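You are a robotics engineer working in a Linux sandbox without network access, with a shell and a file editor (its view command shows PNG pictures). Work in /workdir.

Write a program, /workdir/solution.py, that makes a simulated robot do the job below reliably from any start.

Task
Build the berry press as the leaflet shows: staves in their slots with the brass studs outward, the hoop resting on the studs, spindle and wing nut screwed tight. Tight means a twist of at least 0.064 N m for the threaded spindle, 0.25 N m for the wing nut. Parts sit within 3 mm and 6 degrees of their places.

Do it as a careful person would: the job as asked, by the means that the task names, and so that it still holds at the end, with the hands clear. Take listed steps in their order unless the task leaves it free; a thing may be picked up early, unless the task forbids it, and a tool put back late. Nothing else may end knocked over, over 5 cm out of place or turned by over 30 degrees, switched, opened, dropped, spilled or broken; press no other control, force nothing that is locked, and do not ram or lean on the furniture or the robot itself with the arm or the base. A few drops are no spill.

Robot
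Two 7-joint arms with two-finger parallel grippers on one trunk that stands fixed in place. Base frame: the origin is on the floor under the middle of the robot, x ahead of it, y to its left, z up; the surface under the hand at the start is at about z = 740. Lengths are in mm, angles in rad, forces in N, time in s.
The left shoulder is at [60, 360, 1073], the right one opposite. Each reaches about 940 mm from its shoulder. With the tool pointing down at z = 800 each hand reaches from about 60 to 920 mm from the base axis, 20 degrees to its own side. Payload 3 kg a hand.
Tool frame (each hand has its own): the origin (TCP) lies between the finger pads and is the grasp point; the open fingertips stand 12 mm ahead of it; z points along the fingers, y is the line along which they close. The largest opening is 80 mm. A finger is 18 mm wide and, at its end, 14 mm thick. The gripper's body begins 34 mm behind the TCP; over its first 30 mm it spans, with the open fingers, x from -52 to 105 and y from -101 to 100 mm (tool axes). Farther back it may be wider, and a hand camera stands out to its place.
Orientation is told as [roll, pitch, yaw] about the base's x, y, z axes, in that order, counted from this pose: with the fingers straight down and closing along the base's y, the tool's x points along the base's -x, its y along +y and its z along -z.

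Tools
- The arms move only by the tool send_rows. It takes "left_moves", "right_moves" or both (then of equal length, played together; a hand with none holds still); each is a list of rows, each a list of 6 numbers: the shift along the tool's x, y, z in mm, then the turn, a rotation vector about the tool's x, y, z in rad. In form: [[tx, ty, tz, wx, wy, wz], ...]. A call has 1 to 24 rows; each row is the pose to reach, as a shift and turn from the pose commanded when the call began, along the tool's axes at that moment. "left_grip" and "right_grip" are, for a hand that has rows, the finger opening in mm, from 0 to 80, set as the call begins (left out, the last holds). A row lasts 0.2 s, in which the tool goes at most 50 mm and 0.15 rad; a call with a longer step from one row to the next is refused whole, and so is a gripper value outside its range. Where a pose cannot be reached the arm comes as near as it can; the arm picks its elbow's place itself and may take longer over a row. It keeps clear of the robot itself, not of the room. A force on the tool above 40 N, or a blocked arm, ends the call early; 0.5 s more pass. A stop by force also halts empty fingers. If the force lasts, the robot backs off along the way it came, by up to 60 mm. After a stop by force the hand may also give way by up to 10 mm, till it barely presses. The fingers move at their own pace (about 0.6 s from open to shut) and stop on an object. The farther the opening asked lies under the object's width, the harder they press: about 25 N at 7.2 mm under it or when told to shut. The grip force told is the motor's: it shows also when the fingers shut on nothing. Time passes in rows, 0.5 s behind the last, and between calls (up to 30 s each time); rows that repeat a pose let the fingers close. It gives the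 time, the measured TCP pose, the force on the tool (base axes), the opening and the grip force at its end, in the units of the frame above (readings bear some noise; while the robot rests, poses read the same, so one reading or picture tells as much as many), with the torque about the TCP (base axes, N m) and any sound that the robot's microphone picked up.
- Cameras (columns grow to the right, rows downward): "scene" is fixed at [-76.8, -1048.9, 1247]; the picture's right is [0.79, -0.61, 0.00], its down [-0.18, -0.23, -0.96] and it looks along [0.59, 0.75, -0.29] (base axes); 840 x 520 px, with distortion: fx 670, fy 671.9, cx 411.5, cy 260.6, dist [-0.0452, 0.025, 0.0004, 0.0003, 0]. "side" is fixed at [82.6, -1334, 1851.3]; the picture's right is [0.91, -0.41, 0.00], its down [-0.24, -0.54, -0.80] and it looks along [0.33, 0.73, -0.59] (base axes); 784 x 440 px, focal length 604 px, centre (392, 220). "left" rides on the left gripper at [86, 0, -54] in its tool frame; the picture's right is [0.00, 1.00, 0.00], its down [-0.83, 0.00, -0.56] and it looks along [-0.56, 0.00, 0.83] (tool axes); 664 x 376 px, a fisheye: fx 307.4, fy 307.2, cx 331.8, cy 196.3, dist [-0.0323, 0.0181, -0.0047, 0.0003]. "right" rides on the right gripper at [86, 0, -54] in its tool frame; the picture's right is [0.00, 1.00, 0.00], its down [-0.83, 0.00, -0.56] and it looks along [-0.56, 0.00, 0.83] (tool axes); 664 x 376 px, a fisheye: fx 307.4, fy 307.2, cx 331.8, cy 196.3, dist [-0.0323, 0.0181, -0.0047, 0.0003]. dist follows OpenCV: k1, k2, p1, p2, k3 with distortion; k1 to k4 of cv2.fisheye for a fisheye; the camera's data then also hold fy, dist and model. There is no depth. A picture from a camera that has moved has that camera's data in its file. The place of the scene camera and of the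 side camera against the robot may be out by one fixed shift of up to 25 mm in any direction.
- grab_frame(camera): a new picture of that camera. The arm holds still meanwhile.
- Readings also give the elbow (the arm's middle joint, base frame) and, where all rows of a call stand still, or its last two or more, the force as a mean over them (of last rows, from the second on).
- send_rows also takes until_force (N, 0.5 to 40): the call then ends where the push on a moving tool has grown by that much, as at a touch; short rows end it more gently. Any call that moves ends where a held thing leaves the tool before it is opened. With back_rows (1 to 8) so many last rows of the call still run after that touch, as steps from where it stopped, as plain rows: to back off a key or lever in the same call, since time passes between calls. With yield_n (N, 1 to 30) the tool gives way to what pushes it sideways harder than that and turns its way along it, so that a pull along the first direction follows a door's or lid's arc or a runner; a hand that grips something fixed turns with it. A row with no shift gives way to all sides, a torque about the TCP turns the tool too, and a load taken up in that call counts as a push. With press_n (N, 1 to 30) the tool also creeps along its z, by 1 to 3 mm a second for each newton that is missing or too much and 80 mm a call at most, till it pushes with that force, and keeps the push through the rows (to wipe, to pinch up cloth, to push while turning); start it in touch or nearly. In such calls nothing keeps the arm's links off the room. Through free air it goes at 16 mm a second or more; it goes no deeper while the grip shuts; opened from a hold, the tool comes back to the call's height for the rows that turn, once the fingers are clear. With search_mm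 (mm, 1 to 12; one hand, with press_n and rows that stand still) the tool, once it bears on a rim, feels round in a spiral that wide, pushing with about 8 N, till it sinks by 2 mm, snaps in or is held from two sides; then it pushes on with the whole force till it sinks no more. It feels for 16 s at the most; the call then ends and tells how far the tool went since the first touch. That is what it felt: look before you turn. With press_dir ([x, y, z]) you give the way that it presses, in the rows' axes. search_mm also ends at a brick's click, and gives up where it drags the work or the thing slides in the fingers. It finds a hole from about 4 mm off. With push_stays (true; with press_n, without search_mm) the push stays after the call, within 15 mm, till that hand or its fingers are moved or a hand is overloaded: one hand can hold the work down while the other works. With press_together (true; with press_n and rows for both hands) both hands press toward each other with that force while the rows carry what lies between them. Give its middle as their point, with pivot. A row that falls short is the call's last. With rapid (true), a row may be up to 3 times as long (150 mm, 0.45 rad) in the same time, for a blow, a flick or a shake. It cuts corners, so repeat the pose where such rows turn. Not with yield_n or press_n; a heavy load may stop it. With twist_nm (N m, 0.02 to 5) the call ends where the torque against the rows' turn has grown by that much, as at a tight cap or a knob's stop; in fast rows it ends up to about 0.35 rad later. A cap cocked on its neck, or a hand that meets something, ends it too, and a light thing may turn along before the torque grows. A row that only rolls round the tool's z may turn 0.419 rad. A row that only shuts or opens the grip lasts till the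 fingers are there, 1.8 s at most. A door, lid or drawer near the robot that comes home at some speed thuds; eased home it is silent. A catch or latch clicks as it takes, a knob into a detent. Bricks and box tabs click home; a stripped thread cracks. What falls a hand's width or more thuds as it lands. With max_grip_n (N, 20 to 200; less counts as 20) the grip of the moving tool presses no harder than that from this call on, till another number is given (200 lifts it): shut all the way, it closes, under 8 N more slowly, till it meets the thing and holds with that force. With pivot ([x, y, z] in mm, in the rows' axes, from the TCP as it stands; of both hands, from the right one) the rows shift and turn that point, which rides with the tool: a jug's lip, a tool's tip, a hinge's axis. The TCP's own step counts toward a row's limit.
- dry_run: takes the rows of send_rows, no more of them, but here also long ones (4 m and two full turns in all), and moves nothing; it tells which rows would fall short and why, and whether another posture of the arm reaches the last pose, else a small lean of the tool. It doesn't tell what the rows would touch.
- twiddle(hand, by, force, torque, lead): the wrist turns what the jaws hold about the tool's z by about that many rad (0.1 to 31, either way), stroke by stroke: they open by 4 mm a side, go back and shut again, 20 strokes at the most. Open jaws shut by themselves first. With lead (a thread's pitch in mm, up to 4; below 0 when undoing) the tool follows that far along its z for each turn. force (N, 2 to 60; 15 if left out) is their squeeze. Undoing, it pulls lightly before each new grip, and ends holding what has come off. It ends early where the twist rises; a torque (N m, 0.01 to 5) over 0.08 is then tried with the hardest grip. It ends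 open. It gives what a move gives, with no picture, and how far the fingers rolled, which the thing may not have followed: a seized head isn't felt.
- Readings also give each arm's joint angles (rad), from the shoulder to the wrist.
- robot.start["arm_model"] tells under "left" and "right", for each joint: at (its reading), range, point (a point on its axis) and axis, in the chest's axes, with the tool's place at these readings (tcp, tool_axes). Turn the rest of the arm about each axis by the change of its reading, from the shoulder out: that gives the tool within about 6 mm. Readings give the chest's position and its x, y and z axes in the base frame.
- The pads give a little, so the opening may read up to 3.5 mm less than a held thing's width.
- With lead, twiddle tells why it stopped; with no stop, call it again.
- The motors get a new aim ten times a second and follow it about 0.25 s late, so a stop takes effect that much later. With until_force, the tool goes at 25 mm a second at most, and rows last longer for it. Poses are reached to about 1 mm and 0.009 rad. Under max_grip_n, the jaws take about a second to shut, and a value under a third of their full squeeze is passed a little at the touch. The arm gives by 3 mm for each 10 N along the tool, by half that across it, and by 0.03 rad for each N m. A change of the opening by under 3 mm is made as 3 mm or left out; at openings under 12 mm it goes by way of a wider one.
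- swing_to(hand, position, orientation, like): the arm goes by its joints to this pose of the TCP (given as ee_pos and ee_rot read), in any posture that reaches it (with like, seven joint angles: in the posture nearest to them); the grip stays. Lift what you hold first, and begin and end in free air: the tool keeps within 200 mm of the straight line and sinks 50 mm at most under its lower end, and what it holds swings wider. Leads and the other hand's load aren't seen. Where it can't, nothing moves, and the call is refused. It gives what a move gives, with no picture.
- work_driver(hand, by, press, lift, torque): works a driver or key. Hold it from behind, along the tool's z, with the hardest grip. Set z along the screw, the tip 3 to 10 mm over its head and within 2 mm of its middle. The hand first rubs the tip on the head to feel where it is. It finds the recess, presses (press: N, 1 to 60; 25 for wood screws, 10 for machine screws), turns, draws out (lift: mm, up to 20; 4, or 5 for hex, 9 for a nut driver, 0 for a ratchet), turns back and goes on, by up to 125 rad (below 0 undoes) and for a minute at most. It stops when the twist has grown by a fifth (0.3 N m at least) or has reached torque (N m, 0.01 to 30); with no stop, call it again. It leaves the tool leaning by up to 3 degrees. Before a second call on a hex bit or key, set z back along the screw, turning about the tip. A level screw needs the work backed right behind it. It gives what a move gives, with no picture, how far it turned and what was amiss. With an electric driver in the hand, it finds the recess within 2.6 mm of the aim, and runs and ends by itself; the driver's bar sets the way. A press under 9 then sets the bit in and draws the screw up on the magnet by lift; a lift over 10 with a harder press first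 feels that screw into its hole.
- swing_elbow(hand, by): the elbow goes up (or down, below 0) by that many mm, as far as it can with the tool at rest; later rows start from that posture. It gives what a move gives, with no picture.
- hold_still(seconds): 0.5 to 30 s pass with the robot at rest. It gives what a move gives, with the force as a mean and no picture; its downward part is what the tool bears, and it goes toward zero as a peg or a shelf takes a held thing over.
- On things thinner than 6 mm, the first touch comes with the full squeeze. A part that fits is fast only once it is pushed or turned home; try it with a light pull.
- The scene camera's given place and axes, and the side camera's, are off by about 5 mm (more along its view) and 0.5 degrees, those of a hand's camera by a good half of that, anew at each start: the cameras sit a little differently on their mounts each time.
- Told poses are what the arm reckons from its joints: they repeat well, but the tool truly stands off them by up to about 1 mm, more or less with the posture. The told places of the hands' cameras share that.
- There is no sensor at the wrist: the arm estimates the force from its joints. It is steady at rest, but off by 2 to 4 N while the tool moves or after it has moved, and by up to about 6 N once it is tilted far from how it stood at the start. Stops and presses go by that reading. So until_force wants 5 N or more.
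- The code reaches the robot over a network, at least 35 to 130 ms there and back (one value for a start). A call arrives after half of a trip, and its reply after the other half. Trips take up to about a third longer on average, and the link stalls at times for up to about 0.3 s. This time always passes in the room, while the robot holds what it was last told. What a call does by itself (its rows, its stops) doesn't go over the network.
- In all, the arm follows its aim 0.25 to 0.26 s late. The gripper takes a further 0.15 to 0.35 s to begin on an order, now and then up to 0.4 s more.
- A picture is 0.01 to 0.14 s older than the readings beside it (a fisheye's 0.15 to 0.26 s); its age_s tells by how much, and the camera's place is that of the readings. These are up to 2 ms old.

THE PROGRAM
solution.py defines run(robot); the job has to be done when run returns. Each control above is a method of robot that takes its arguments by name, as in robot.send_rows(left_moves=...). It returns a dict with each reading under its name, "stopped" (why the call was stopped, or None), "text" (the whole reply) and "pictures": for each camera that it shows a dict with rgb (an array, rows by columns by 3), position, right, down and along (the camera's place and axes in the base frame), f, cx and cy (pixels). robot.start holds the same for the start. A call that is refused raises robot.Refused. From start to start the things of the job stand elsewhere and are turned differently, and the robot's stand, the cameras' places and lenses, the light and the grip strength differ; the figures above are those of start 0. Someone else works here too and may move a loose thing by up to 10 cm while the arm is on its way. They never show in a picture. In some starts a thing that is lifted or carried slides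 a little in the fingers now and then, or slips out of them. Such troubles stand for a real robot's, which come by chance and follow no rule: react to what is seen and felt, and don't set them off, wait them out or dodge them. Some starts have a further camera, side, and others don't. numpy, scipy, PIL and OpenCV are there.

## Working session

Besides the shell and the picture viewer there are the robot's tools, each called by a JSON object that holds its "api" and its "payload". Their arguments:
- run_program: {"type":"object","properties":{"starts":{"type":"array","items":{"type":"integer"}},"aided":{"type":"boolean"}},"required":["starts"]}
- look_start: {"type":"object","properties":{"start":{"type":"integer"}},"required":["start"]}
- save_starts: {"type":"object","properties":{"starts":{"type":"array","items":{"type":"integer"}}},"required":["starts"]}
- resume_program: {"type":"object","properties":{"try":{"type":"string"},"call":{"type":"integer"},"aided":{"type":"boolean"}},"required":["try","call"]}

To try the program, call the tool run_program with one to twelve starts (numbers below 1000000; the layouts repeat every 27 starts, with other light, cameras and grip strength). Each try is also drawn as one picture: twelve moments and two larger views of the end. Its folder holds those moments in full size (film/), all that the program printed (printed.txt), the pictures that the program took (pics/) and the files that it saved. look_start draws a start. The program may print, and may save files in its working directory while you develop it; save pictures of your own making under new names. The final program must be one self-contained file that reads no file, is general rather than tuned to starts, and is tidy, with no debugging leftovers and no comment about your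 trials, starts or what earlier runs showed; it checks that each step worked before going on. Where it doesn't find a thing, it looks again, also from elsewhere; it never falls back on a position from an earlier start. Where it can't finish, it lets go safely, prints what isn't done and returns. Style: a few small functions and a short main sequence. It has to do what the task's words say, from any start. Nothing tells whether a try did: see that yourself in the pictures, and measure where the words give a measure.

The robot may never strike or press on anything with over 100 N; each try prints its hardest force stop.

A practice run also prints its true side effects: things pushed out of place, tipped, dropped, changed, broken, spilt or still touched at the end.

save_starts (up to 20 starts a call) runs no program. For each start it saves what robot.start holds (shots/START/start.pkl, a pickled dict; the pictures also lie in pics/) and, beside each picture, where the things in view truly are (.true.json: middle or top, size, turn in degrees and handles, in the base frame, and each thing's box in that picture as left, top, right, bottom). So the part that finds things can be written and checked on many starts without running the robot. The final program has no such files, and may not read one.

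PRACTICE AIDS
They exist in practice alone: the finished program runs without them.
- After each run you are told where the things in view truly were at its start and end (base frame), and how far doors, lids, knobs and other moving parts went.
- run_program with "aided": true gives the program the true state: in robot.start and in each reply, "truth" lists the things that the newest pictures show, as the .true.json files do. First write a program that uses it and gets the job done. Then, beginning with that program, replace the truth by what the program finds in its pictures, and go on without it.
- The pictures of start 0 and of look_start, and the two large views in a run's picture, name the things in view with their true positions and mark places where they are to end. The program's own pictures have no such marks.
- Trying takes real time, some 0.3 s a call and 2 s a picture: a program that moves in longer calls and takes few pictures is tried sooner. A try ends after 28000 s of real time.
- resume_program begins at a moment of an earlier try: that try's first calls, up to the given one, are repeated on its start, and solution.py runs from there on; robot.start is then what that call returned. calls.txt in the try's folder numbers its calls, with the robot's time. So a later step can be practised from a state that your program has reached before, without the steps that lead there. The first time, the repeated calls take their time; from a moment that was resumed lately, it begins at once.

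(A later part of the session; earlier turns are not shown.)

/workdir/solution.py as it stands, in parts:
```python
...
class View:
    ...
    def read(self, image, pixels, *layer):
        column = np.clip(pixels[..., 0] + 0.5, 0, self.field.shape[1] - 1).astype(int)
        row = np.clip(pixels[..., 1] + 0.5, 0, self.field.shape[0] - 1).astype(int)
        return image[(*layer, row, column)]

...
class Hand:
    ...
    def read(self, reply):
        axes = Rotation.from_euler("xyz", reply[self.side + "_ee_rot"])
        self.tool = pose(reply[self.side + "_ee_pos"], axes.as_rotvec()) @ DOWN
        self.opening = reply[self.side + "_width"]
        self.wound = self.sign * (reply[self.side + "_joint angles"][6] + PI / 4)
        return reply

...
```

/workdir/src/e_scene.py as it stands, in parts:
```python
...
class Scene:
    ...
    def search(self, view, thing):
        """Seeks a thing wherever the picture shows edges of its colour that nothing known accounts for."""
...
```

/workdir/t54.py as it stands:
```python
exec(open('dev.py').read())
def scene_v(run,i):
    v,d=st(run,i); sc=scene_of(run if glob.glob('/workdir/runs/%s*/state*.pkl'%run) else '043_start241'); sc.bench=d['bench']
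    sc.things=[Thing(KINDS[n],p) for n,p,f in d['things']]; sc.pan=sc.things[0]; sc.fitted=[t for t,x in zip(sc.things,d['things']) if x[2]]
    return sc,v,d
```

```bash
cd /workdir; cat src/c_vision.py src/d_hand.py; cat t95.py; cat hooks.py
```

```text
# ---------------------------------------------------------------- vision

class View:
    """One picture of a hand camera, with the pose and opening of that hand."""

    def __init__(self, picture, tool, opening, mount, tint):
        self.tool, self.opening, self.camera, self.tint = tool, round(opening), tool @ mount, tint
        self.focus = np.array([picture["f"], picture["fy"]], np.float32)
        self.centre = np.array([picture["cx"], picture["cy"]], np.float32)
        self.lens = [float(k) for k in picture["dist"]]
        light = (picture["rgb"].astype(np.float32) / 255) ** 2.2
        self.light = cv2.GaussianBlur(light * (0.15 / np.percentile(light[:, 100:-100, 0], 50)), (0, 0), 0.6)
        self.field = np.zeros(light.shape[:2], np.float32)
        cv2.circle(self.field, (light.shape[1] // 2, light.shape[0] // 2), 322, 1e6, -1)
        self.field[:4] = self.field[-4:] = self.field[:, :20] = self.field[:, -20:] = 0
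        self.depth = self.field

    def edginess(self):
        """Eight layers, one for each direction: how clearly an edge runs that way near each pixel."""
        shade = np.sqrt(self.light + 0.003)
        right, down = cv2.Sobel(shade, -1, 1, 0), cv2.Sobel(shade, -1, 0, 1)
        strength = norm(np.hypot(right, down), axis=2) + 1e-6
        layers = [cv2.dilate(np.minimum(strength / 0.25, 1) * (norm(down * np.cos(a) - right * np.sin(a), axis=2) / strength) ** 8,
                             np.ones((3, 3))) for a in around(8) / 2]
        return layers - np.mean(layers, 0) / 2

    @functools.lru_cache(4)
    def likeness(self, colour):
        """How near each pixel's hue is to a colour, which is told against the boards' own and with a tolerance."""
        if colour is None:
            return np.ones_like(self.field)
        shade = np.sqrt(cv2.GaussianBlur(self.light, (0, 0), 1) / self.tint + 1e-5)
        angle = np.arccos(np.minimum(shade @ colour[:3] / norm(shade, axis=2) / norm(colour[:3]), 1))
        return (1 / (1 + (angle / colour[3] / 1.4) ** 4)).astype(np.float32)

    def pixels(self, points):
        """Where points given in the camera's axes lie in the picture."""
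        radius = np.hypot(points[..., 0], points[..., 1]) + 1e-6
        angle = np.arctan2(radius, points[..., 2])
        square, (a, b, c, d) = np.minimum(angle * angle, 2), self.lens
        scale = angle * (1 + square * (a + square * (b + square * (c + square * d)))) / radius
        return points[..., :2] * scale[..., None] * self.focus + self.centre

    def read(self, image, pixels, *layer):
        column = np.clip(pixels[..., 0] + 0.5, 0, self.field.shape[1] - 1).astype(int)
        row = np.clip(pixels[..., 1] + 0.5, 0, self.field.shape[0] - 1).astype(int)
        return image[(*layer, row, column)]

    def at(self, image, points):
        return self.read(image, self.pixels(moved(inv(self.camera), points)))

    def rays(self):
        """The line of sight of each pixel, in the camera's axes."""
        spots = (np.indices(self.field.shape)[::-1].transpose(1, 2, 0) - self.centre) / self.focus
        radius, angles = norm(spots, axis=2, keepdims=True) + 1e-9, np.linspace(0, 1.5, 60)
        radii = (self.pixels(np.c_[np.sin(angles), 0 * angles, np.cos(angles)]) - self.centre)[:, 0] / self.focus[0]
        angle = np.interp(radius, radii, angles)
        return np.dstack([spots / radius * np.sin(angle), np.cos(angle)])

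    def behind(self, things, masks=()):
        """Notes how far one sees past the fingers and these (shape, pose) pairs; masks also hide what lies just before them."""
        self.depth = self.field.copy()
        for lead, (shape, place) in [*itertools.product([-6], [(fingers(self.opening), self.tool), *things]), *itertools.product([60], masks)]:
            camera = inv(place) @ self.camera
            for solid in shape.solids:
                pixels = self.pixels(moved(inv(camera), solid.points))
                (left, top), (right, bottom) = np.maximum([pixels.min(0) - 2, pixels.max(0) + 3], 0).astype(int)
                area = np.s_[top:bottom, left:right]
                self.depth[area] = np.minimum(self.depth[area], solid.entry(camera[:3, 3], self.rays[area] @ camera[:3, :3].T) - lead)
        self.depth = cv2.erode(self.depth, np.ones((3, 3)), iterations=3 if masks else 1)
        return self

    def directions(self, edges):
        """For edge elements in the camera's axes: which layer of the edginess they belong to."""
        along = np.diff(self.pixels(edges), axis=1)[:, 0]
        return np.round(np.arctan2(along[:, 1], along[:, 0]) * 8 / PI).astype(int) % 8

    def discount(self, shape, place):
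        """Takes the edges of a known thing out of the edginess."""
        place = inv(self.camera) @ place
        edges = moved(place, self.visible(shape, place))
        for pixel, layer in zip(self.pixels(edges[:, 0]).round().astype(int), self.directions(edges)):
            for beside in (-1, 0, 1):
                cv2.circle(self.edginess[(layer + beside) % 8], pixel, 4, 0, -1)

    def match(self, edges, window, colour):
        """For edge elements in the camera's axes: the nearest edge of that colour in the picture, its normal and strength."""
        ends = self.pixels(edges)
        spot, along = ends[:, 0], ends[:, 1] - ends[:, 0]
        along /= norm(along, axis=1, keepdims=True) + 1e-12
        across = along[:, ::-1] * (-1, 1)
        steps = np.arange(-window - 1, window + 1.01, 0.25)
        grid = spot[:, None] + across[:, None] * steps[:, None]
        profile = np.mean([cv2.remap(self.light, (grid + side * along[:, None]).astype(np.float32), None, cv2.INTER_CUBIC)
                           for side in (-1.5, 0, 1.5)], 0)
        level = np.sqrt(np.maximum(profile.mean(1, keepdims=True), 0) + 0.003)
        slope = 11 * norm((profile[:, 4:] - profile[:, :-4]) / level, axis=2)
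        before, middle, after, steps = slope[:, :-2], slope[:, 1:-1], slope[:, 2:], steps[3:-3]
        peaks = (middle >= before) & (middle > after) & (middle > 0.25)
        hue = self.read(self.likeness(colour), grid)
        merit = np.minimum(middle, 1.2) * np.exp(-(steps / window) ** 2) * (0.2 + np.maximum(hue[:, :-6], hue[:, 6:]))
        best = np.arange(len(spot)), (peaks * merit).argmax(1)
        bend = np.minimum(before[best] - 2 * middle[best] + after[best], -1e-9)
        offset = steps[best[1]] + 0.25 * np.clip(0.5 * (before[best] - after[best]) / bend, -1, 1)
        return spot + across * offset[:, None], across, peaks[best] * np.minimum(middle[best], 1)

    def outline(self, shape, place, rough=False):
        """The edge elements of a thing placed in the camera's axes, thinned out where they crowd in the picture."""
        edges = shape.outline(inv(place)[:3, 3], rough)
        cells = self.pixels(moved(place, edges[:, 0])) // 1.5 @ (1, 4096)
        return edges[np.unique(cells, return_index=True)[1]]

    def visible(self, shape, place):
        edges = self.outline(shape, place)
        points = moved(place, edges[:, 0])
        return edges[self.read(self.depth, self.pixels(points)) > norm(points, axis=1)]

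    def rate(self, shape, guess, shifts):
        """How well the picture shows a thing at the guess, slid by each of the shifts."""
        place = inv(self.camera) @ guess
        edges = moved(place, self.outline(shape, place, rough=True))
        slid = (shifts @ self.camera[:3, :3])[:, None]
        pixels = self.pixels((edges[:, 0] + slid).astype(np.float32))
        shown = self.read(self.depth, pixels) > norm(edges[:, 0], axis=1)
        scores = np.where(shown, self.read(self.edginess, pixels, self.directions(edges)), 0.15).mean(1)
        if shape.colour:
            inside = self.pixels((moved(place, shape.core) + slid).astype(np.float32))
            scores *= np.minimum(1, 0.2 + self.read(self.likeness(shape.colour), inside).mean(1))
        return scores

    def scan(self, shape, guesses, reach, axes=STILL):
        """Slides each guess by up to reach along the x and y of axes. Gives (score, pose) pairs, the best first."""
        found = []
        for guess in guesses:
            steps = np.linspace(-reach, reach, 2 * int(110 * reach / norm(moved(guess, shape.middle) - self.camera[:3, 3]) + 0.9) + 1)
            shifts = np.stack(np.meshgrid(steps, steps), -1).reshape(-1, 2) @ axes[:3, :2].T
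            scores = self.rate(shape, guess, shifts)
            found.append((scores.max(), pose(shifts[scores.argmax()]) @ guess))
        return sorted(found, key=lambda pair: -pair[0])

    def settle(self, shape, guesses, reach, spread, axes=STILL):
        """Finds a thing near one of the guesses; spread tells how far it may shift and turn along the axes."""
        score, guess = self.scan(shape, guesses, reach, axes)[0]
        return Sighting(score, *refine([self], shape, guess, spread, axes))


Sighting = collections.namedtuple("Sighting", "score agreement place")


def fit(sightings, spread, windows=(4, 2.5, 1.5, 1.5)):
    """Finds the values x that lay the shapes' edges on the pictures' edges.

    A sighting is (view, shape, place), where place(x) is the shape's pose in the camera's axes;
    spread tells how far each value is expected to lie from zero. Gives x and the share of edges that agree.
    """
    spread = np.array(spread, float)
    x = np.zeros(len(spread))
    for window in windows:
        found = []
        for view, shape, place in sightings:
            edges = view.visible(shape, place(x * spread))
            if len(edges) >= 12:
                found.append((view, place, edges[:, 0], *view.match(moved(place(x * spread), edges), window, shape.colour)))
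        if not found:
            return x * spread, 0
        strength = np.concatenate([entry[-1] for entry in found])

        def misses(x):
            return np.concatenate([((view.pixels(moved(place(x * spread), points)) - spots) * across).sum(1)
                                   for view, place, points, spots, across, _ in found])

        for _ in range(3):
            miss = misses(x)
            slopes = np.array([(misses(x + nudge) - miss) / 1e-3 for nudge in 1e-3 * np.eye(len(x))])
            weighted = slopes * strength / (1 + (4 * miss / window) ** 2) / 0.6 ** 2
            x = x - np.linalg.solve(weighted @ slopes.T + np.eye(len(x)), weighted @ miss + x)
    return x * spread, np.mean(np.minimum(2 * strength, 1) / (1 + (misses(x) / 0.7) ** 4))


def refine(views, shape, guess, spread, axes=STILL, **options):
    """Corrects a thing's pose by shifts along the axes and turns about its middle. Gives the agreement and the pose."""
    frame = axes.copy()
    frame[:3, 3] = moved(guess, shape.middle)
    rest = inv(frame) @ guess
    x, agreement = fit([(view, shape, lambda x, ahead=inv(view.camera) @ frame: ahead @ pose(x[:3], x[3:]) @ rest) for view in views],
                       spread, **options)
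    return agreement, frame @ pose(x[:3], x[3:]) @ rest


# ---------------------------------------------------------------- the hands

Load = collections.namedtuple("Load", "thing hold width origin")
Posture = collections.namedtuple("Posture", "wrist bend wound housing")


def swing_and_yaw(tool):
    """Splits an orientation into its lean from straight down and its turn about the vertical."""
    axis = np.cross([0, 0, -1], tool[:3, 2])
    swing = unit(axis) * np.arctan2(norm(axis), -tool[2, 2])
    upright = inv(pose(turn=swing)) @ tool @ DOWN
    return swing, np.arctan2(upright[1, 0], upright[0, 0])


def at_height(tool, z):
    return shift(z=z - tool[2, 3]) @ tool


def rolled(tool, angle, step):
    """Poses that only roll the tool round its z, and then come to rest."""
    count = int(abs(angle) / step) + 1
    return [tool @ turn(z=angle * min(row / count, 1)) for row in range(1, count + 2)]


class Hand:
    REACH, FLANGE, OFFSET, BULGE, LIMB, SKEW = 715, 207, 88, 80, 385, 0.93

    def __init__(self, robot, side):
        self.robot, self.side, self.sign = robot, side, 1 if side == "left" else -1
        self.read(robot.start)
        self.aim, self.tint, self.load = self.tool, np.ones(3), None
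        self.shoulder = np.add(robot.start["chest position"], robot.start["arm_model"][side]["point"][0])
        self.home = pose(self.shoulder + (340, 190 * self.sign, 0)) @ DOWN
        picture = robot.start["pictures"][side]
        axes = Rotation.from_matrix(np.transpose([picture[axis] for axis in ("right", "down", "along")]))
        self.mount = inv(self.tool) @ pose(picture["position"], axes.as_rotvec())

    def read(self, reply):
        axes = Rotation.from_euler("xyz", reply[self.side + "_ee_rot"])
        self.tool = pose(reply[self.side + "_ee_pos"], axes.as_rotvec()) @ DOWN
        self.opening = reply[self.side + "_width"]
        self.wound = self.sign * (reply[self.side + "_joint angles"][6] + PI / 4)
        return reply

    def posture(self, tool):
        """For a pose of the tool: the wrist's place, how well it is bent, the last joint's turn from mid range, and where the forearm bulges."""
        flange = tool[:3, 3] - self.FLANGE * tool[:3, 2]
        half = (self.shoulder - flange) / 2
        elbow = half + (0, 0, np.sqrt(max(0, self.LIMB ** 2 - half @ half)))
        inward, forearm = unit(half @ tool[:3, :2]), unit(elbow) @ tool[:3, :2]
        wound = 0.96 * wrapped(np.arctan2(forearm[1], forearm[0]) + self.sign * self.SKEW)
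        housing = flange + tool[:3, :2] @ (self.OFFSET * unit(forearm) + self.BULGE * unit(forearm[::-1] * (-1, 1)))
        return Posture(flange + self.OFFSET * tool[:3, :2] @ inward, forearm @ inward, wound, housing)

    def strain(self, tool):
        """What a pose of the tool costs the arm: near zero if easy, infinite if out of reach."""
        wrist, bend, wound, _ = self.posture(tool)
        stretch = norm(wrist - self.shoulder)
        if stretch > self.REACH or bend < 0.05 or abs(wound) > 2.7 or tool[2, 2] > -0.3:
            return np.inf
        return (max(0, stretch - 670) / 22) ** 2 + (max(0, 0.5 - bend) / 0.25) ** 2 + 0.1 * wound ** 2 + (wound / 2.4) ** 6

    def path(self, start, target, pace=45):
        """Poses along the straight line, one for each row, turning the way that the wrist allows."""
        (swing, yaw), (end_swing, end_yaw) = swing_and_yaw(start), swing_and_yaw(target)
        way, spin = target[:3, 3] - start[:3, 3], wrapped(end_yaw - yaw)
        if abs(spin) > 0.3 or norm(way[:2]) > 80:
            spin += 2 * PI * np.round((self.posture(target).wound - self.wound - spin) / (2 * PI))
        count = int(max(norm(way) / pace, (abs(spin) + norm(end_swing - swing)) / 0.145)) + 1
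        return [pose(start[:3, 3] + way * share, swing + (end_swing - swing) * share) @ turn(z=yaw + spin * share) @ DOWN
                for share in np.arange(1, count + 1) / count]

    def send(self, poses, grip=None, **options):
        """Runs through the poses, one row each. Tells why that was cut short, if it was."""
        if grip is not None:
            options[self.side + "_grip"] = float(np.clip(grip, 0, 80))
        for first in range(0, len(poses), 24):
            rows = poses[first:first + 24]
            options[self.side + "_moves"] = [as_row(inv(self.aim) @ row).tolist() for row in rows]
            stopped = self.read(self.robot.send_rows(**options))["stopped"]
            lag = as_row(inv(rows[-1]) @ self.tool)
            self.aim = self.tool if stopped or norm(lag[:3]) > 2.5 or norm(lag[3:]) > 0.025 else rows[-1]
            if stopped or norm(lag[:3]) > 12:
                return stopped or "out of reach"

    def move(self, *targets, pace=45, **options):
        """Goes to the poses along straight lines, coming to rest at each corner."""
        rows = []
        for start, target in zip((self.aim, *targets), targets):
            rows += rows[-1:] + self.path(start, target, pace)
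        return self.send(rows, **options)

    def steer(self, target, point):
        """Goes to a pose so exactly that a point given in the tool's axes is off by a few tenths at most."""
        self.move(target, target, pace=10)
        for gain in (1, 0.8, 0.7, 0.7, 0.7):
            miss = moved(target, point) - moved(self.tool, point)
            if norm(miss[:2]) < 0.3:
                break
            aim = pose(gain * np.clip(miss, -2, 2)) @ self.aim
            self.send([shift(z=6) @ aim, aim, aim, aim])

    def set_fingers(self, opening):
        self.send([self.aim], grip=opening)

    def holds(self, width):
        return max(width - 4.5, 0.6) < self.opening < width + 3

    def look(self):
        self.read(self.robot.hold_still(seconds=0.5))
        picture = self.robot.grab_frame(camera=self.side)["pictures"][self.side]
        return View(picture, self.tool, self.opening, self.mount, self.tint)


# caches all candidates of every logged stave confirm
from t54 import *
import re
L=[]
for f in sorted(glob.glob('runs/04*/log.txt')):
    for l in open(f):
        if m:=re.search(r'CONFIRM v(\d+) (stave) (True|False) ([\d.]+) ([\d.]+) \[(.*?)\] axis \[(.*?)\] from \[(.*?)\]',l):
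            L.append((f.split('/')[1],int(m[1]),m[2],m[3],m[4],m[5],np.array(m[6].split(),float),np.array(m[8].split(),float)))
L.sort(key=lambda e:-int(e[0][:3]))
print(len(L),flush=True)
for run,i,name,ok,s,a,p,frm in L[int(sys.argv[1])::2]:
  try:
    sc,v,d=scene_v(run,i); th=[t for t in sc.things if t.kind.name==name and t.place is None][0]; kind=STAVE
    prev=[t.place for t in known(scene_v(run,i-1)[0].things) if t.kind.name==name and norm(middle_of(t.kind,t.place)-frm)<6]
    place=prev[0] if prev else pose(frm-th.kind.shape.middle)
    views=[sc.declutter(st(run,j)[0]) for j in (i,i+1,i+2)]; raw=[st(run,j)[0].behind(sc.around(th)) for j in (i,i+1,i+2)]
    C=[]; t0=time.time()
    for stage,guessing in enumerate((sc.nearby,sc.fallen)):
        for g in guessing(views,th,place):
            s0=sc.pin_down(views,kind,g); C.append([stage,tuple(s0),None])
    for c in sorted(C,key=lambda c:-c[1][0]*c[1][1])[:10]: c[2]=tuple(way_round(views,kind,Sighting(*c[1])))
    for c in C:
        pl=(c[2] or c[1])[2]; c.append([np.mean([w.rate(kind.shape,pl,np.zeros((1,3))) for w in vs]) for vs in (views,raw)]); c.append(sum(len(w.visible(kind.shape,inv(w.camera)@pl)) for w in views))
    pickle.dump((run,i,ok,s,a,p,frm,C),open(f'/tmp/cands/{run}_{i:03d}.pkl','wb')); print(run,i,'%.0f'%(time.time()-t0),flush=True)
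  except Exception as e: print(run,i,'ERR',repr(e)[:80],flush=True)


# ---- development hooks
import pickle as _pk, time as _time
np.set_printoptions(precision=2, suppress=True, linewidth=200)
_n = [0]; _calls = [0]; _T = [0]; _S = [None]; _TR = [None]
def _p(*a): print(f'[{_calls[0]} {_T[0]:.0f}s]', *a, flush=True)
def _r(T): return None if T is None else np.round(as_row(T) * [1, 1, 1, 57.3, 57.3, 57.3], 1)
_init = View.__init__
def _vinit(self, picture, tool, opening, mount, tint):
    _init(self, picture, tool, opening, mount, tint); _n[0] += 1; self.n = _n[0]; sc = _S[0]
    _pk.dump(dict(picture={k: (cv2.imencode('.png', v)[1] if k == 'rgb' else v) for k, v in picture.items()}, tool=tool, opening=opening, mount=mount, tint=tint,
                  truth=_TR[0], bench=sc.bench, things=[(t.kind.name, t.place, t in sc.fitted) for t in sc.things]), open('view%03d.pkl' % _n[0], 'wb'))
View.__init__ = _vinit
_settle = View.settle
def _vsettle(self, shape, guesses, reach, *a, **k):
    s = _settle(self, shape, guesses, reach, *a, **k)
    if reach != 7: _pk.dump((self.n, [n for n, kd in _KINDS.items() if kd.shape is shape][0], s.place, s.agreement, reach), open('fits.pkl', 'ab')); _last.append('%.2f' % s.agreement)
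    return s
_last = []
def _ags():
    out = '/'.join(_last); _last.clear(); return out
View.settle = _vsettle
def _wrap(owner, name, show):
    old = owner[name] if isinstance(owner, dict) else getattr(owner, name)
    def new(*a, **k):
        out = old(*a, **k); text = show(out, *a, **k)
        if text and not _quiet[0]: _p(text)
        return out
    owner.__setitem__(name, new) if isinstance(owner, dict) else setattr(owner, name, new)
_wrap(Scene, 'search', lambda s, sc, v, t: s.score > .33 and f'  search v{v.n} {t.kind.name} {s.score:.2f} {s.agreement:.2f} {_r(s.place)}')
_wrap(Scene, 'confirm', lambda o, sc, t, p: (s := max(_wr[-2:], key=lambda s: (t.place is not None and not differ(unrolled(t.kind, s.place), t.place, .1, .01), s is _wr[-1]))) and f'  CONFIRM v{_n[0] - 2} {t.kind.name} {o} {s.score:.2f} {s.agreement:.2f} {np.round(middle_of(t.kind, s.place))} axis {s.place[:3, 2]} from {np.round(middle_of(t.kind, p))}')
_wr = []
_wrap(globals(), 'way_round', lambda s, *a: _wr.append(s))
_wrap(globals(), 'way_round', lambda s, vs, kind, old: s is not old and f'  OTHER WAY ROUND v{vs[0].n} {old.agreement:.2f}>{s.agreement:.2f}')
_wrap(Scene, 'measure_mount', lambda v, sc, h: f'mount {h.side} {_r(h.mount)}')
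_wrap(Scene, 'calibrate', lambda o, sc, h, v: f'calibrated {h.side} {_r(inv(v.camera) @ v.tool @ h.mount)} pan {_r(sc.pan.place)}')
_wrap(Scene, 'find_bench', lambda o, sc, h: f'bench {_r(sc.bench)} tint {h.tint}')
_wrap(Scene, 'find_pan', lambda o, sc, *a: f'pan {_r(sc.pan.place)}')
_wrap(Hand, 'steer', lambda o, h, t, p: f'  steer miss {moved(t, p) - moved(h.tool, p)} rot {_r(inv(t) @ h.tool)[3:]}')
_wrap(globals(), 'best_plan', lambda p, sc, things, *a, **k: things and f'plan {things[0].kind.name} ' + (f'{p.hand.side} cost {p.cost:.1f} at {np.round(p.thing.place[:3, 3])} lean {norm(swing_and_yaw(p.thing.place @ p.grip.tool)[0]):.2f}>{norm(swing_and_yaw(p.goal @ p.grip.tool)[0]):.2f} wound {p.hand.posture(p.thing.place @ p.grip.tool)[2]:.1f}>{p.hand.posture(p.goal @ p.grip.tool)[2]:.1f}' if p else 'NONE'))
_wrap(globals(), 'take', lambda o, *a, **k: o and f'  took, opening {o.hand.opening} off {_r(o.hand.load.hold @ o.grip.tool)}')
_wrap(globals(), 'lowest', lambda o, *a, **k: f'  lowest {o:.1f} of {a[-1]:.1f}')
_wrap(globals(), 'lower', lambda o, sc, h, goal, seat: f'  lowered {o} height {(h.tool @ h.load.hold @ shift(*h.load.thing.kind.shape.middle) - sc.pan.place @ seat.place @ shift(*h.load.thing.kind.shape.middle))[2, 3]:.1f}')
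_wrap(globals(), 'set_down', lambda o, sc, h, place: f'  SET DOWN {_r(place)}')
_stopovers = stopovers
_quiet = [0]
def stopovers(*a):
    _quiet[0] = 1; t = _time.process_time(); out = _stopovers(*a); _quiet[0] = 0; _p(f'  STOPOVERS {len(out)} {_r(out[0]) if out else None} cpu {_time.process_time() - t:.0f}'); return out
class _Robot:
    def __init__(s, robot): s.robot, s.start, s.Refused = robot, robot.start, robot.Refused
    def __getattr__(s, name):
        def call(**k):
            out = getattr(s.robot, name)(**k); _calls[0] += 1; _T[0] = out.get('t', _T[0]); _TR[0] = out.get('truth', _TR[0])
            extra = {a: b for a, b in out.items() if a not in ('text', 'pictures', 'stopped', 't', 'truth', 'taken', 'stops so far') and not a.startswith(('left_', 'right_', 'chest')) and 'joints allow' not in a and not a.startswith('stopped in')}
            if name != 'dry_run' and (out.get('stopped') or extra or name == 'twiddle'):
                side = 'left' if 'left_moves' in k or k.get('hand') == 'left' else 'right'
                why = (out.get('stopped') or '').split(': ', 1)[-1].split(';')[0].replace('the force on the tool', 'F').replace('changed by as much as was asked', 'touch')[:70]
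                _p('  !', name[:4], side[0], why, out.get(side + '_ee_pos'), out.get(side + '_force'), out.get(side + '_width'), str(extra)[:200] if extra else '', out['stopped'][:250] if '40' in str(out.get('stopped'))[:120] and 'until_force' not in k else '')
            return out
        return call
_sinit = Scene.__init__
def _scinit(self, robot): _sinit(self, _Robot(robot)); _S[0] = self
Scene.__init__ = _scinit
_KINDS = {k.name: k for k in (PAN, SPINDLE, STRAINER, SPRING, STAVE, HOOP, PLATE, SPACER, WASHER, NUT)}
def _save(sc):
    _pk.dump(dict(hands=[{k: v for k, v in vars(h).items() if k not in ('robot', 'load')} for h in sc.hands], bench=sc.bench, t=_T[0],
                  things=[(t.kind.name, t.place) for t in sc.things], fitted=[sc.things.index(t) for t in sc.fitted]), open('state%03d.pkl' % _calls[0], 'wb'))
def _load(robot, run, call):
    d = _pk.load(open('/workdir/runs/%s/state%03d.pkl' % (run, call), 'rb')); _calls[0] = call; _n[0] = 100
    sc = Scene.__new__(Scene); _S[0] = sc; sc.hands = Hand.__new__(Hand), Hand.__new__(Hand); r = _Robot(robot)
    for h, v in zip(sc.hands, d['hands']): vars(h).update(v, robot=r, load=None)
    rep = r.hold_still(seconds=0.5); [h.read(rep) for h in sc.hands]
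    sc.bench = d['bench']; sc.things = [Thing(_KINDS[n], p) for n, p in d['things']]; sc.pan = sc.things[0]; sc.fitted = [sc.things[i] for i in d['fitted']]
    return sc
_fit_part = fit_part
def fit_part(scene, things, *a, **k):
    _save(scene); _p('=== %s' % things[0].kind.name); out = _fit_part(scene, things, *a, **k); _save(scene); return out
_follow = Scene.follow
def _sfollow(sc, v, t):
    old = t.place; _last.clear(); ok = _follow(sc, v, t); d = _r(inv(old) @ t.place)
    if t.kind is not PAN or not ok or norm(d) > 1.2: _p(f'  follow v{v.n} {t.kind.name} {ok} {_ags()} {np.round(t.place[:3, 3], 1)} tilt {np.degrees(np.arccos(min(1, t.place[2, 2]))):.0f} d {d}')
    return ok
Scene.follow = _sfollow
_check_hold = check_hold
def check_hold(sc, h):
    _last.clear(); hold = h.load.hold; v = _check_hold(sc, h); new = h.load.hold; _p(f'  hold v{v.n} {_ags()} d {np.round((new - hold)[:3, 3], 1)} {_r(new @ inv(hold))[3:]}'); return v
_wrap(globals(), 'inspect', lambda o, sc, h, t, seat: f'  INSPECT v{_n[0]} {o} {_ags()}')
def _p(*a):
    with open('log.txt', 'a') as f: print(f'[{_calls[0]} {_T[0]:.0f}s]', *a, *([f'(cpu {_time.process_time():.0f} wall {_time.time() - _t0:.0f})'] if str(a[0]).startswith('===') else []), file=f)
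_wrap(globals(), 'half_turns', lambda o, h, g: f'  NUT tight {o} z {h.tool[2, 3]:.1f}')
_wrap(globals(), 'release', lambda o, *a: None if o else '  LOST')
_t0 = _time.time()
_slides = slides
def slides(*a):
    _quiet[0] = 1; t = _time.process_time(); out = _slides(*a); _quiet[0] = 0; _p(f'  PUSH ways {len(out)} {np.round(out[:2]).tolist()} cpu {_time.process_time() - t:.0f}'); return out
_wrap(globals(), 'shove', lambda o, sc, t: f'  PUSHED {o} {None if t.place is None else np.round(middle_of(t.kind, t.place))}')
```

```bash
cd /workdir; pkill -f t95.py; cat /tmp/c0.txt /tmp/c1.txt; ls /tmp/cands; python3 - <<'E'
import re,glob,numpy as np
L=[]
for f in sorted(glob.glob('runs/04*/log.txt')):
    for l in open(f):
        if m:=re.search(r'CONFIRM v(\d+) (stave) (True|False) ([\d.]+) ([\d.]+) \[(.*?)\] axis \[(.*?)\] from \[(.*?)\]',l):
            L.append((f.split('/')[1],int(m[1]),m[3],float(m[4]),float(m[5]),m[6],m[7],m[8]))
print(len(L))
for e in L:
    if int(e[0][:3])>=43 and (e[2]=='False' or e[3]*e[4]<0.3): print(*e)
E
```

```text
250
047_start262 69 108
047_start262 92 105
047_start262 105 99
250
047_start262 80 106
047_start262 101 95
047_start262 109 100
047_start262_069.pkl
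047_start262_080.pkl
047_start262_092.pkl
047_start262_101.pkl
047_start262_105.pkl
047_start262_109.pkl
250
043_start223 52 False 0.3 0.39 712. 283. 758. -0.43  0.34  0.84 689. 320. 801.
043_start223 59 True 0.35 0.63 688. 248. 801. -0.   -0.48  0.88 692. 266. 799.
043_start223 63 True 0.46 0.63 619. 217. 800. -0.2  -0.    0.98 628. 217. 801.
043_start223 94 False 0.38 0.6 698. 385. 791. -0.  0.  1. 698. 385. 791.
043_start223 112 False 0.36 0.41  484. -214.  827. -0.01 -1.    0.02  544. -144.  752.
043_start223 115 False 0.35 0.46  547. -216.  756.  0.2   0.87 -0.45  544. -144.  752.
043_start223 119 False 0.4 0.54 948. -32. 759. -0.23  0.94  0.24 951. -48. 752.
043_start223 122 False 0.41 0.55 956.  -8. 753. -0.07 -1.    0.02 951. -48. 752.
043_start223 126 False 0.51 0.54 687. 256. 801.  0.06 -0.39  0.92 716. 250. 767.
043_start223 129 False 0.48 0.54 687. 256. 801.  0.06 -0.4   0.91 716. 250. 767.
043_start223 136 False 0.38 0.61 698. 385. 791. -0.  0.  1. 699. 393. 789.
043_start223 141 False 0.3 0.37 1015. -439.  777.  1.   -0.01 -0.01  959. -440.  752.
043_start223 145 False 0.4 0.45  523. -341.  748.  0.28 -0.67 -0.69  552. -218.  749.
043_start223 149 False 0.37 0.42 870. -99. 821. -0.75 -0.1   0.66 789. -89. 748.
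043_start223 154 False 0.35 0.49 959. 130. 745.  0.41  0.84 -0.34 946.  62. 752.
043_start246 26 False 0.55 0.62 685. 438. 745. 0.22 0.97 0.11 698. 376. 800.
043_start246 41 False 0.43 0.44 548. 180. 753.  0.05  0.9  -0.43 633. 169. 799.
043_start246 83 False 0.4 0.4  524. -461.  748.  0.28 -0.77 -0.57  550. -428.  759.
043_start246 86 False 0.38 0.43  523. -497.  749.  0.29 -0.75 -0.6   550. -428.  759.
043_start246 94 False 0.44 0.48 532. 399. 739.  0.26  0.76 -0.59 552. 318. 744.
043_start246 99 False 0.37 0.49  530. -485.  738.  0.28 -0.75 -0.6   554. -447.  745.
043_start246 104 False 0.46 0.49  554. -161.  743.  0.14  0.94 -0.32  548. -172.  757.
043_start246 108 False 0.4 0.4  983. -136.  755. -0.15  0.99  0.04  978. -176.  788.
044_start257 55 False 0.41 0.37 546. 128. 749.  0.06  0.95 -0.32 604.  51. 789.
044_start257 58 False 0.23 0.43 581. 235. 820.  0.15  0.67 -0.72 674. 260. 801.
044_start257 88 False 0.46 0.54 544. -57. 740. -0.26  0.76  0.6   535. -149.  752.
044_start257 93 False 0.4 0.41 501. 349. 796.  0.31  0.68 -0.66 544. 261. 751.
044_start257 98 False 0.35 0.46  529. -480.  758.  0.3  -0.66 -0.68  547. -412.  749.
044_start257 102 False 0.27 0.35 1019. -450.  779.  1.   -0.   -0.01  946. -439.  751.
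044_start257 106 False 0.31 0.35 837. -98. 776.  1. -0.  0. 784. -88. 747.
044_start257 110 False 0.43 0.39  881. -167.  827.  0.75  0.08 -0.65  814. -173.  752.
044_start257 114 False 0.33 0.38 507. 419. 772.  0.06  0.99 -0.12 547. 405. 752.
044_start260 54 True 0.33 0.73 688. 280. 777.  0.74 -0.03 -0.68 704. 279. 801.
045_start217 77 True 0.36 0.68 623. 130. 825. -0. -0.  1. 623. 129. 790.
045_start218 90 False 0.42 0.57 666. 414. 748.  0.43  0.79 -0.44 638. 431. 790.
045_start218 94 False 0.33 0.35  669. -111.  778.  0.97 -0.01 -0.26 549. -70. 761.
045_start218 99 False 0.35 0.45 489. 481. 828.  0.33  0.64 -0.69 548. 416. 761.
045_start250 73 False 0.18 0.56  533. -115.  731.  0.13 -0.78 -0.61 606. -41. 789.
045_start250 76 False 0.4 0.51 546. 412. 755.  0.06  0.9  -0.44 629. 321. 801.
045_start251 31 False 0.43 0.51  550. -140.  742. -0.06  0.74  0.66 637. -67. 790.
045_start251 34 False 0.25 0.28 797. -64. 802.  1.    0.   -0.01 701.  17. 801.
045_start251 53 False 0.32 0.55 591. -24. 752. -1.   -0.05  0.   680. -31. 790.
045_start251 56 False 0.25 0.38 591. 234. 745.  0.99 -0.01  0.11 653. 228. 801.
045_start252 61 True 0.3 0.69 668.   2. 793. 0.4  0.91 0.01 681. -43. 789.
045_start252 84 True 0.49 0.61 558.  74. 758. -0.98 -0.03 -0.19 664.  94. 809.
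045_start252 131 False 0.33 0.39 743. -58. 781.  0.72 -0.33 -0.61 737. -59. 769.
045_start253 47 False 0.28 0.7 692.  85. 754.  0.97 -0.26  0.   707.  26. 789.
045_start253 50 True 0.41 0.72 692.  85. 754. -0.96  0.26  0.05 711. 129. 801.
045_start253 54 True 0.37 0.7 692.  85. 755. -0.96  0.26  0.05 695.  84. 760.
045_start254 33 True 0.36 0.75 635.   4. 802.  0.98  0.2  -0.01 580.  -9. 789.
045_start254 50 True 0.43 0.66  622. -118.  749. -0.99 -0.16  0.   674. -44. 789.
045_start254 57 True 0.34 0.6 649. -86. 794.  0.37  0.77 -0.52 672. -34. 789.
045_start254 61 True 0.41 0.59 658. -82. 782.  0.41  0.77 -0.5  649. -86. 794.
045_start254 64 False 0.28 0.38  808. -170.  799.  0.93  0.01 -0.37  723. -195.  883.
045_start254 67 True 0.42 0.62 661. -85. 773.  0.43  0.7  -0.57 658. -82. 782.
045_start254 70 False 0.36 0.41 787. -86. 741. -1.    0.02 -0.05  661. -175.  843.
045_start254 73 True 0.41 0.62 649. -80. 795.  0.32  0.88 -0.35 661. -85. 773.
045_start254 77 True 0.42 0.61 660. -92. 775.  0.49  0.59 -0.64 649. -80. 795.
045_start254 80 False 0.46 0.47  547. -138.  774.  0.15  0.63 -0.76  608. -122.  815.
045_start254 83 True 0.39 0.62 646. -75. 803. -0.28 -0.96  0.08 660. -92. 775.
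045_start254 154 False 0.46 0.47  550. -216.  757.  0.11  0.86 -0.49  599. -138.  823.
045_start254 158 False 0.46 0.47  515. -436.  766.  0.29 -0.76 -0.59  552. -359.  751.
045_start254 163 False 0.32 0.37 487.  38. 805.  0.06 -0.98  0.18 552. 128. 751.
045_start254 167 False 0.33 0.31 770. 356. 732.  0.94 -0.03 -0.34 740. 369. 747.
045_start254 171 False 0.44 0.47  536. -526.  741.  0.33 -0.56 -0.76  552. -497.  746.
045_start254 175 False 0.28 0.32 1045. -441.  778.  1.  0. -0.  964. -439.  752.
045_start254 179 False 0.43 0.45  553. -211.  742.  0.17  0.91 -0.37  553. -218.  747.
045_start254 184 False 0.44 0.47 516. 398. 737.  0.27  0.78 -0.57 537. 351. 752.
045_start254 188 False 0.42 0.37  525. -345.  741.  0.38 -0.7  -0.61  514. -283.  746.
045_start255 73 True 0.34 0.69 745. -31. 749. 0.74 0.67 0.01 664.  11. 789.
045_start257 66 False 0.39 0.42 521. 116. 762.  0.14  0.79 -0.6  597.  58. 789.
045_start257 69 False 0.28 0.4 545. 271. 751.  0.08  0.92 -0.37 614. 208. 801.
045_start257 80 False 0.38 0.57 523. -61. 741. -0.09  0.84  0.53 605. -35. 789.
045_start257 83 False 0.22 0.41 594. 173. 747. -0.15 -0.53  0.83 675. 156. 801.
045_start257 116 True 0.38 0.68 604. -34. 827. -0.  0.  1. 677.  -9. 837.
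045_start258 89 False 0.41 0.48 536. -59. 762. -0.05  0.99  0.15 576.  20. 790.
045_start258 92 False 0.4 0.41 547. 272. 743.  0.07  0.94 -0.34 613. 267. 801.
045_start258 98 False 0.43 0.4 516. 366. 748.  0.32  0.57 -0.75 549. 267. 756.
045_start258 103 False 0.39 0.47  512. -489.  782. -0.33  0.54  0.77  547. -435.  747.
045_start258 108 False 0.38 0.66 545. -49. 738. -0.2   0.87  0.45 523. -74. 762.
045_start258 113 False 0.38 0.31 503. 419. 763.  0.37  0.51 -0.77 532. 365. 759.
045_start258 117 False 0.11 0.51 622. 103. 745.  0.04 -0.98 -0.19 701.  63. 750.
045_start261 67 False 0.19 0.51 665.  11. 761. -0.47  0.38  0.8  649.  67. 789.
045_start261 70 False 0.38 0.52 551. 228. 748.  0.07  0.95 -0.31 612. 262. 801.
047_start262 92 False 0.51 0.45 548. 374. 764.  0.14  0.81 -0.57 606. 301. 801.
047_start262 101 False 0.31 0.47 550.  14. 749. -0.25  0.8   0.55 543. -66. 747.
047_start262 105 False 0.24 0.38 788. -71. 739.  1.    0.01 -0.03 787.  10. 747.
047_start262 109 False 0.32 0.47 496. 336. 841. -0.03 -1.    0.08 538. 346. 761.
047_start262 113 False 0.44 0.44 549. 312. 775.  0.11  0.6  -0.79 640. 230. 757.
047_start262 117 False 0.41 0.33  496. -309.  757.  0.08  0.96 -0.26  542. -339.  760.
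047_start262 122 False 0.24 0.34  466. -234.  870. -0.19 -0.87  0.45  548. -152.  752.
047_start262 127 False 0.36 0.37 500. 484. 767.  0.31  0.75 -0.59 521. 441. 761.
047_start262 131 False 0.34 0.39 940. 129. 747. 0.67 0.13 0.73 821. 152. 747.
047_start275 93 True 0.31 0.57 587. -58. 837.  0.35 -0.18  0.92 576. -48. 843.
047_start275 99 False 0.4 0.46  554. -185.  740.  0.13  0.82 -0.56  607. -269.  800.
047_start275 103 False 0.36 0.46  528. -206.  752.  0.25  0.79 -0.56  548. -284.  759.
047_start275 107 False 0.49 0.44  901. -308.  819.  0.64  0.4  -0.66  954. -355.  788.
047_start275 111 False 0.36 0.45 531. 199. 747.  0.3  -0.7  -0.65 550. 217. 753.
047_start275 115 False 0.31 0.38 783. 327. 741. -1.    0.01 -0.09 727. 321. 745.
047_start275 119 False 0.39 0.4  515. -543.  773.  0.33 -0.58 -0.75  547. -518.  749.
047_start275 123 False 0.29 0.33 1004. -585.  745. 0.99 0.01 0.11  972. -583.  749.
047_start275 127 False 0.39 0.44 551. 149. 747.  0.13  0.94 -0.31 546.  60. 750.
047_start275 132 False 0.39 0.44 541. 482. 746.  0.17  0.9  -0.4  552. 389. 749.
047_start275 136 False 0.53 0.5 538. 231. 770.  0.37  0.65 -0.66 520. 171. 751.
```

```bash
cd /workdir; cp -r src src_047; python3 - <<'E'
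s=open('t95.py').read()
s=s.replace("print(len(L),flush=True)","""W={'047_start262':[113],'045_start253':[47,50,54],'045_start251':[31,34,53,56],'045_start250':[73,76],'045_start257':[66,69,80,83],'045_start258':[89,92,117],'045_start261':[67,70],'044_start257':[55,58],'044_start260':[54],'043_start223':[52,59,126],'043_start246':[26,41],'045_start218':[90],'045_start252':[61,84],'045_start254':[33,50,57],'047_start275':[93,99],'045_start255':[73]}
L=[e for e in L if e[1] in W.get(e[0],())]
print(len(L),flush=True)""")
open('t95.py','w').write(s)
E
cp solution.py /tmp/solution_047.py; cat t54.py; head -30 dev.py
(OMP_NUM_THREADS=1 nohup python3 t95.py 0 > /tmp/c0.txt 2>&1 &) ; (OMP_NUM_THREADS=1 nohup python3 t95.py 1 > /tmp/c1.txt 2>&1 &) ; sleep 5; cat t91.py; cat t86.py
```

```text
exec(open('dev.py').read())
def scene_v(run,i):
    v,d=st(run,i); sc=scene_of(run if glob.glob('/workdir/runs/%s*/state*.pkl'%run) else '043_start241'); sc.bench=d['bench']
    sc.things=[Thing(KINDS[n],p) for n,p,f in d['things']]; sc.pan=sc.things[0]; sc.fitted=[t for t,x in zip(sc.things,d['things']) if x[2]]
    return sc,v,d
import glob,pickle,json,time,sys
exec(open('/workdir/src/a_geometry.py').read())
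import os
for _f in ('b_things','c_vision','d_hand','e_scene','f_plan','g_work'):
    if os.path.exists(f'/workdir/src/{_f}.py'): exec(compile(open(f'/workdir/src/{_f}.py').read(),_f,'exec'))
np.set_printoptions(precision=3,suppress=True,linewidth=170)
def toolof(rep,side):
    T=np.eye(4); T[:3,:3]=Rotation.from_euler('xyz',rep[side+'_ee_rot']).as_matrix()@np.diag([-1.,1,-1]); T[:3,3]=rep[side+'_ee_pos']; return T
def camof(p):
    T=np.eye(4); u,_,vt=np.linalg.svd(np.array([p['right'],p['down'],p['along']],float).T); T[:3,:3]=u@vt; T[:3,3]=p['position']; return T
def overlay(v,things,size=500,half=None,label=None,rgb=None):
    uv=np.vstack([v.pixels(moved(inv(v.camera)@T,v.visible(s,inv(v.camera)@T)[:,0])) for s,T in things]+[np.zeros((0,2))])
    if not len(uv): uv=np.array([[332.,188]])
    c=(uv.min(0)+uv.max(0))/2; half=half or max((uv.max(0)-uv.min(0)).max()/2+12,25); sc=size/2/half
    M=np.array([[-sc,0,size/2+sc*c[0]],[0,-sc,size/2+sc*c[1]]])
    im=cv2.warpAffine(topic(v),M,(size,size),flags=cv2.INTER_CUBIC)
    for p in uv@M[:,:2].T+M[:,2]: cv2.circle(im,(int(p[0]*16),int(p[1]*16)),14,(0,255,0),-1,cv2.LINE_AA,4)
    if label: cv2.putText(im,label,(4,16),0,.5,(0,0,0),3); cv2.putText(im,label,(4,16),0,.5,(0,255,255),1)
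    return im
def topic(v): return (np.clip(v.light*1.7,0,1)**(1/2.2)*255).astype(np.uint8)[:,:,::-1].copy()
def sheet(ims,out='v/a.png',n=3):
    ims=list(ims)
    while len(ims)%n: ims.append(ims[0]*0)
    cv2.imwrite(out,np.vstack([np.hstack(ims[i:i+n]) for i in range(0,len(ims),n)]))
def loadv(f,mount=None):
    d=pickle.load(open(f,'rb')); p=d['picture']; p['rgb']=cv2.imdecode(p['rgb'],1)
    v=View(p,d['tool'],d['opening'],d['mount'] if mount is None else mount,d.get('tint',np.ones(3))); v.pic=p; v.mount=d['mount']; return v
def truth(s):
    T={}
    for f in glob.glob(f'/workdir/shots/{s%27}/pics/*.true.json'):
import glob,re
n=0;bad=0
for f in sorted(glob.glob('runs/04[0-9]_*/log.txt')):
    L=open(f).read().split('\n'); part=None
    for i,l in enumerate(L):
        if '===' in l: part=l.split('=== ')[1].split(' (')[0]
        if 'SET DOWN' in l and part=='stave':
            p=[float(x) for x in re.search(r'SET DOWN \[(.*?)\]',l)[1].split()]
            if abs(p[3])+abs(p[4])>5: continue
            pre=L[max(0,i-6):i]; hold=[x for x in pre if ' hold ' in x]
            plan=[x for x in L[max(0,i-25):i] if 'plan stave' in x and 'lean' in x]
            thud=any('thud' in x for x in L[i-2:i+3])
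            fol=next((x for x in L[i:] if 'follow' in x and 'stave' in x and (m:=re.search(r'\[ ?([-\d. ]+)\] tilt',x)) and abs(float(m[1].split()[0])-p[0])+abs(float(m[1].split()[1])-p[1])<15),None)
            ok=fol and ' True' in fol; n+=1; bad+=not ok
            print(f[5:17],p[:2],p[5],'OK ' if ok else 'BAD' if fol else '???','thud' if thud else '',re.search(r'lean \S+',plan[-1])[0] if plan else '',re.sub(r' +',' ',hold[-1].split('hold')[1]) if hold else '')
print(n,bad)
from t54 import *
def load(k):
    run,j,T,i=pickle.load(open(f'/tmp/case{k}.pkl','rb')); sc=scene_v(run,j)[0]
    sc.things=[Thing(KINDS[n],p) for n,p,f in T]; sc.pan=sc.things[0]; sc.fitted=[t for t,x in zip(sc.things,T) if x[2]]; return sc,sc.things[i]
if __name__=='__main__':
  for k in ('255','253','243'):
    sc,t=load(k); T=touches(sc,t); W=slides(sc,t); print(k,'touches',len(T),'ways',np.round(W).tolist())
    for h,tool in T[:60:12]:
        print('  ',h.side,np.round(tool[:3,3]),np.round(tool[:3,2],2),np.round(tool[:3,1],2),'strain %.1f'%h.strain(tool),[ (round(h.strain(pose(w)@tool),1),round(crowding(sc,h,pose(w)@tool,0,t),1)) for w in W])
    clearance=lambda place:(BENCH.distance(moved(inv(sc.bench)@place,STAVE.shape.points)+(0,0,3)).min(),gap(STAVE.shape,place,sc.besides(t)))
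    print('  ',np.round(clearance(t.place),1),[np.round(clearance(shift(20*np.cos(a),20*np.sin(a))@t.place)).tolist() for a in around(12)])
```

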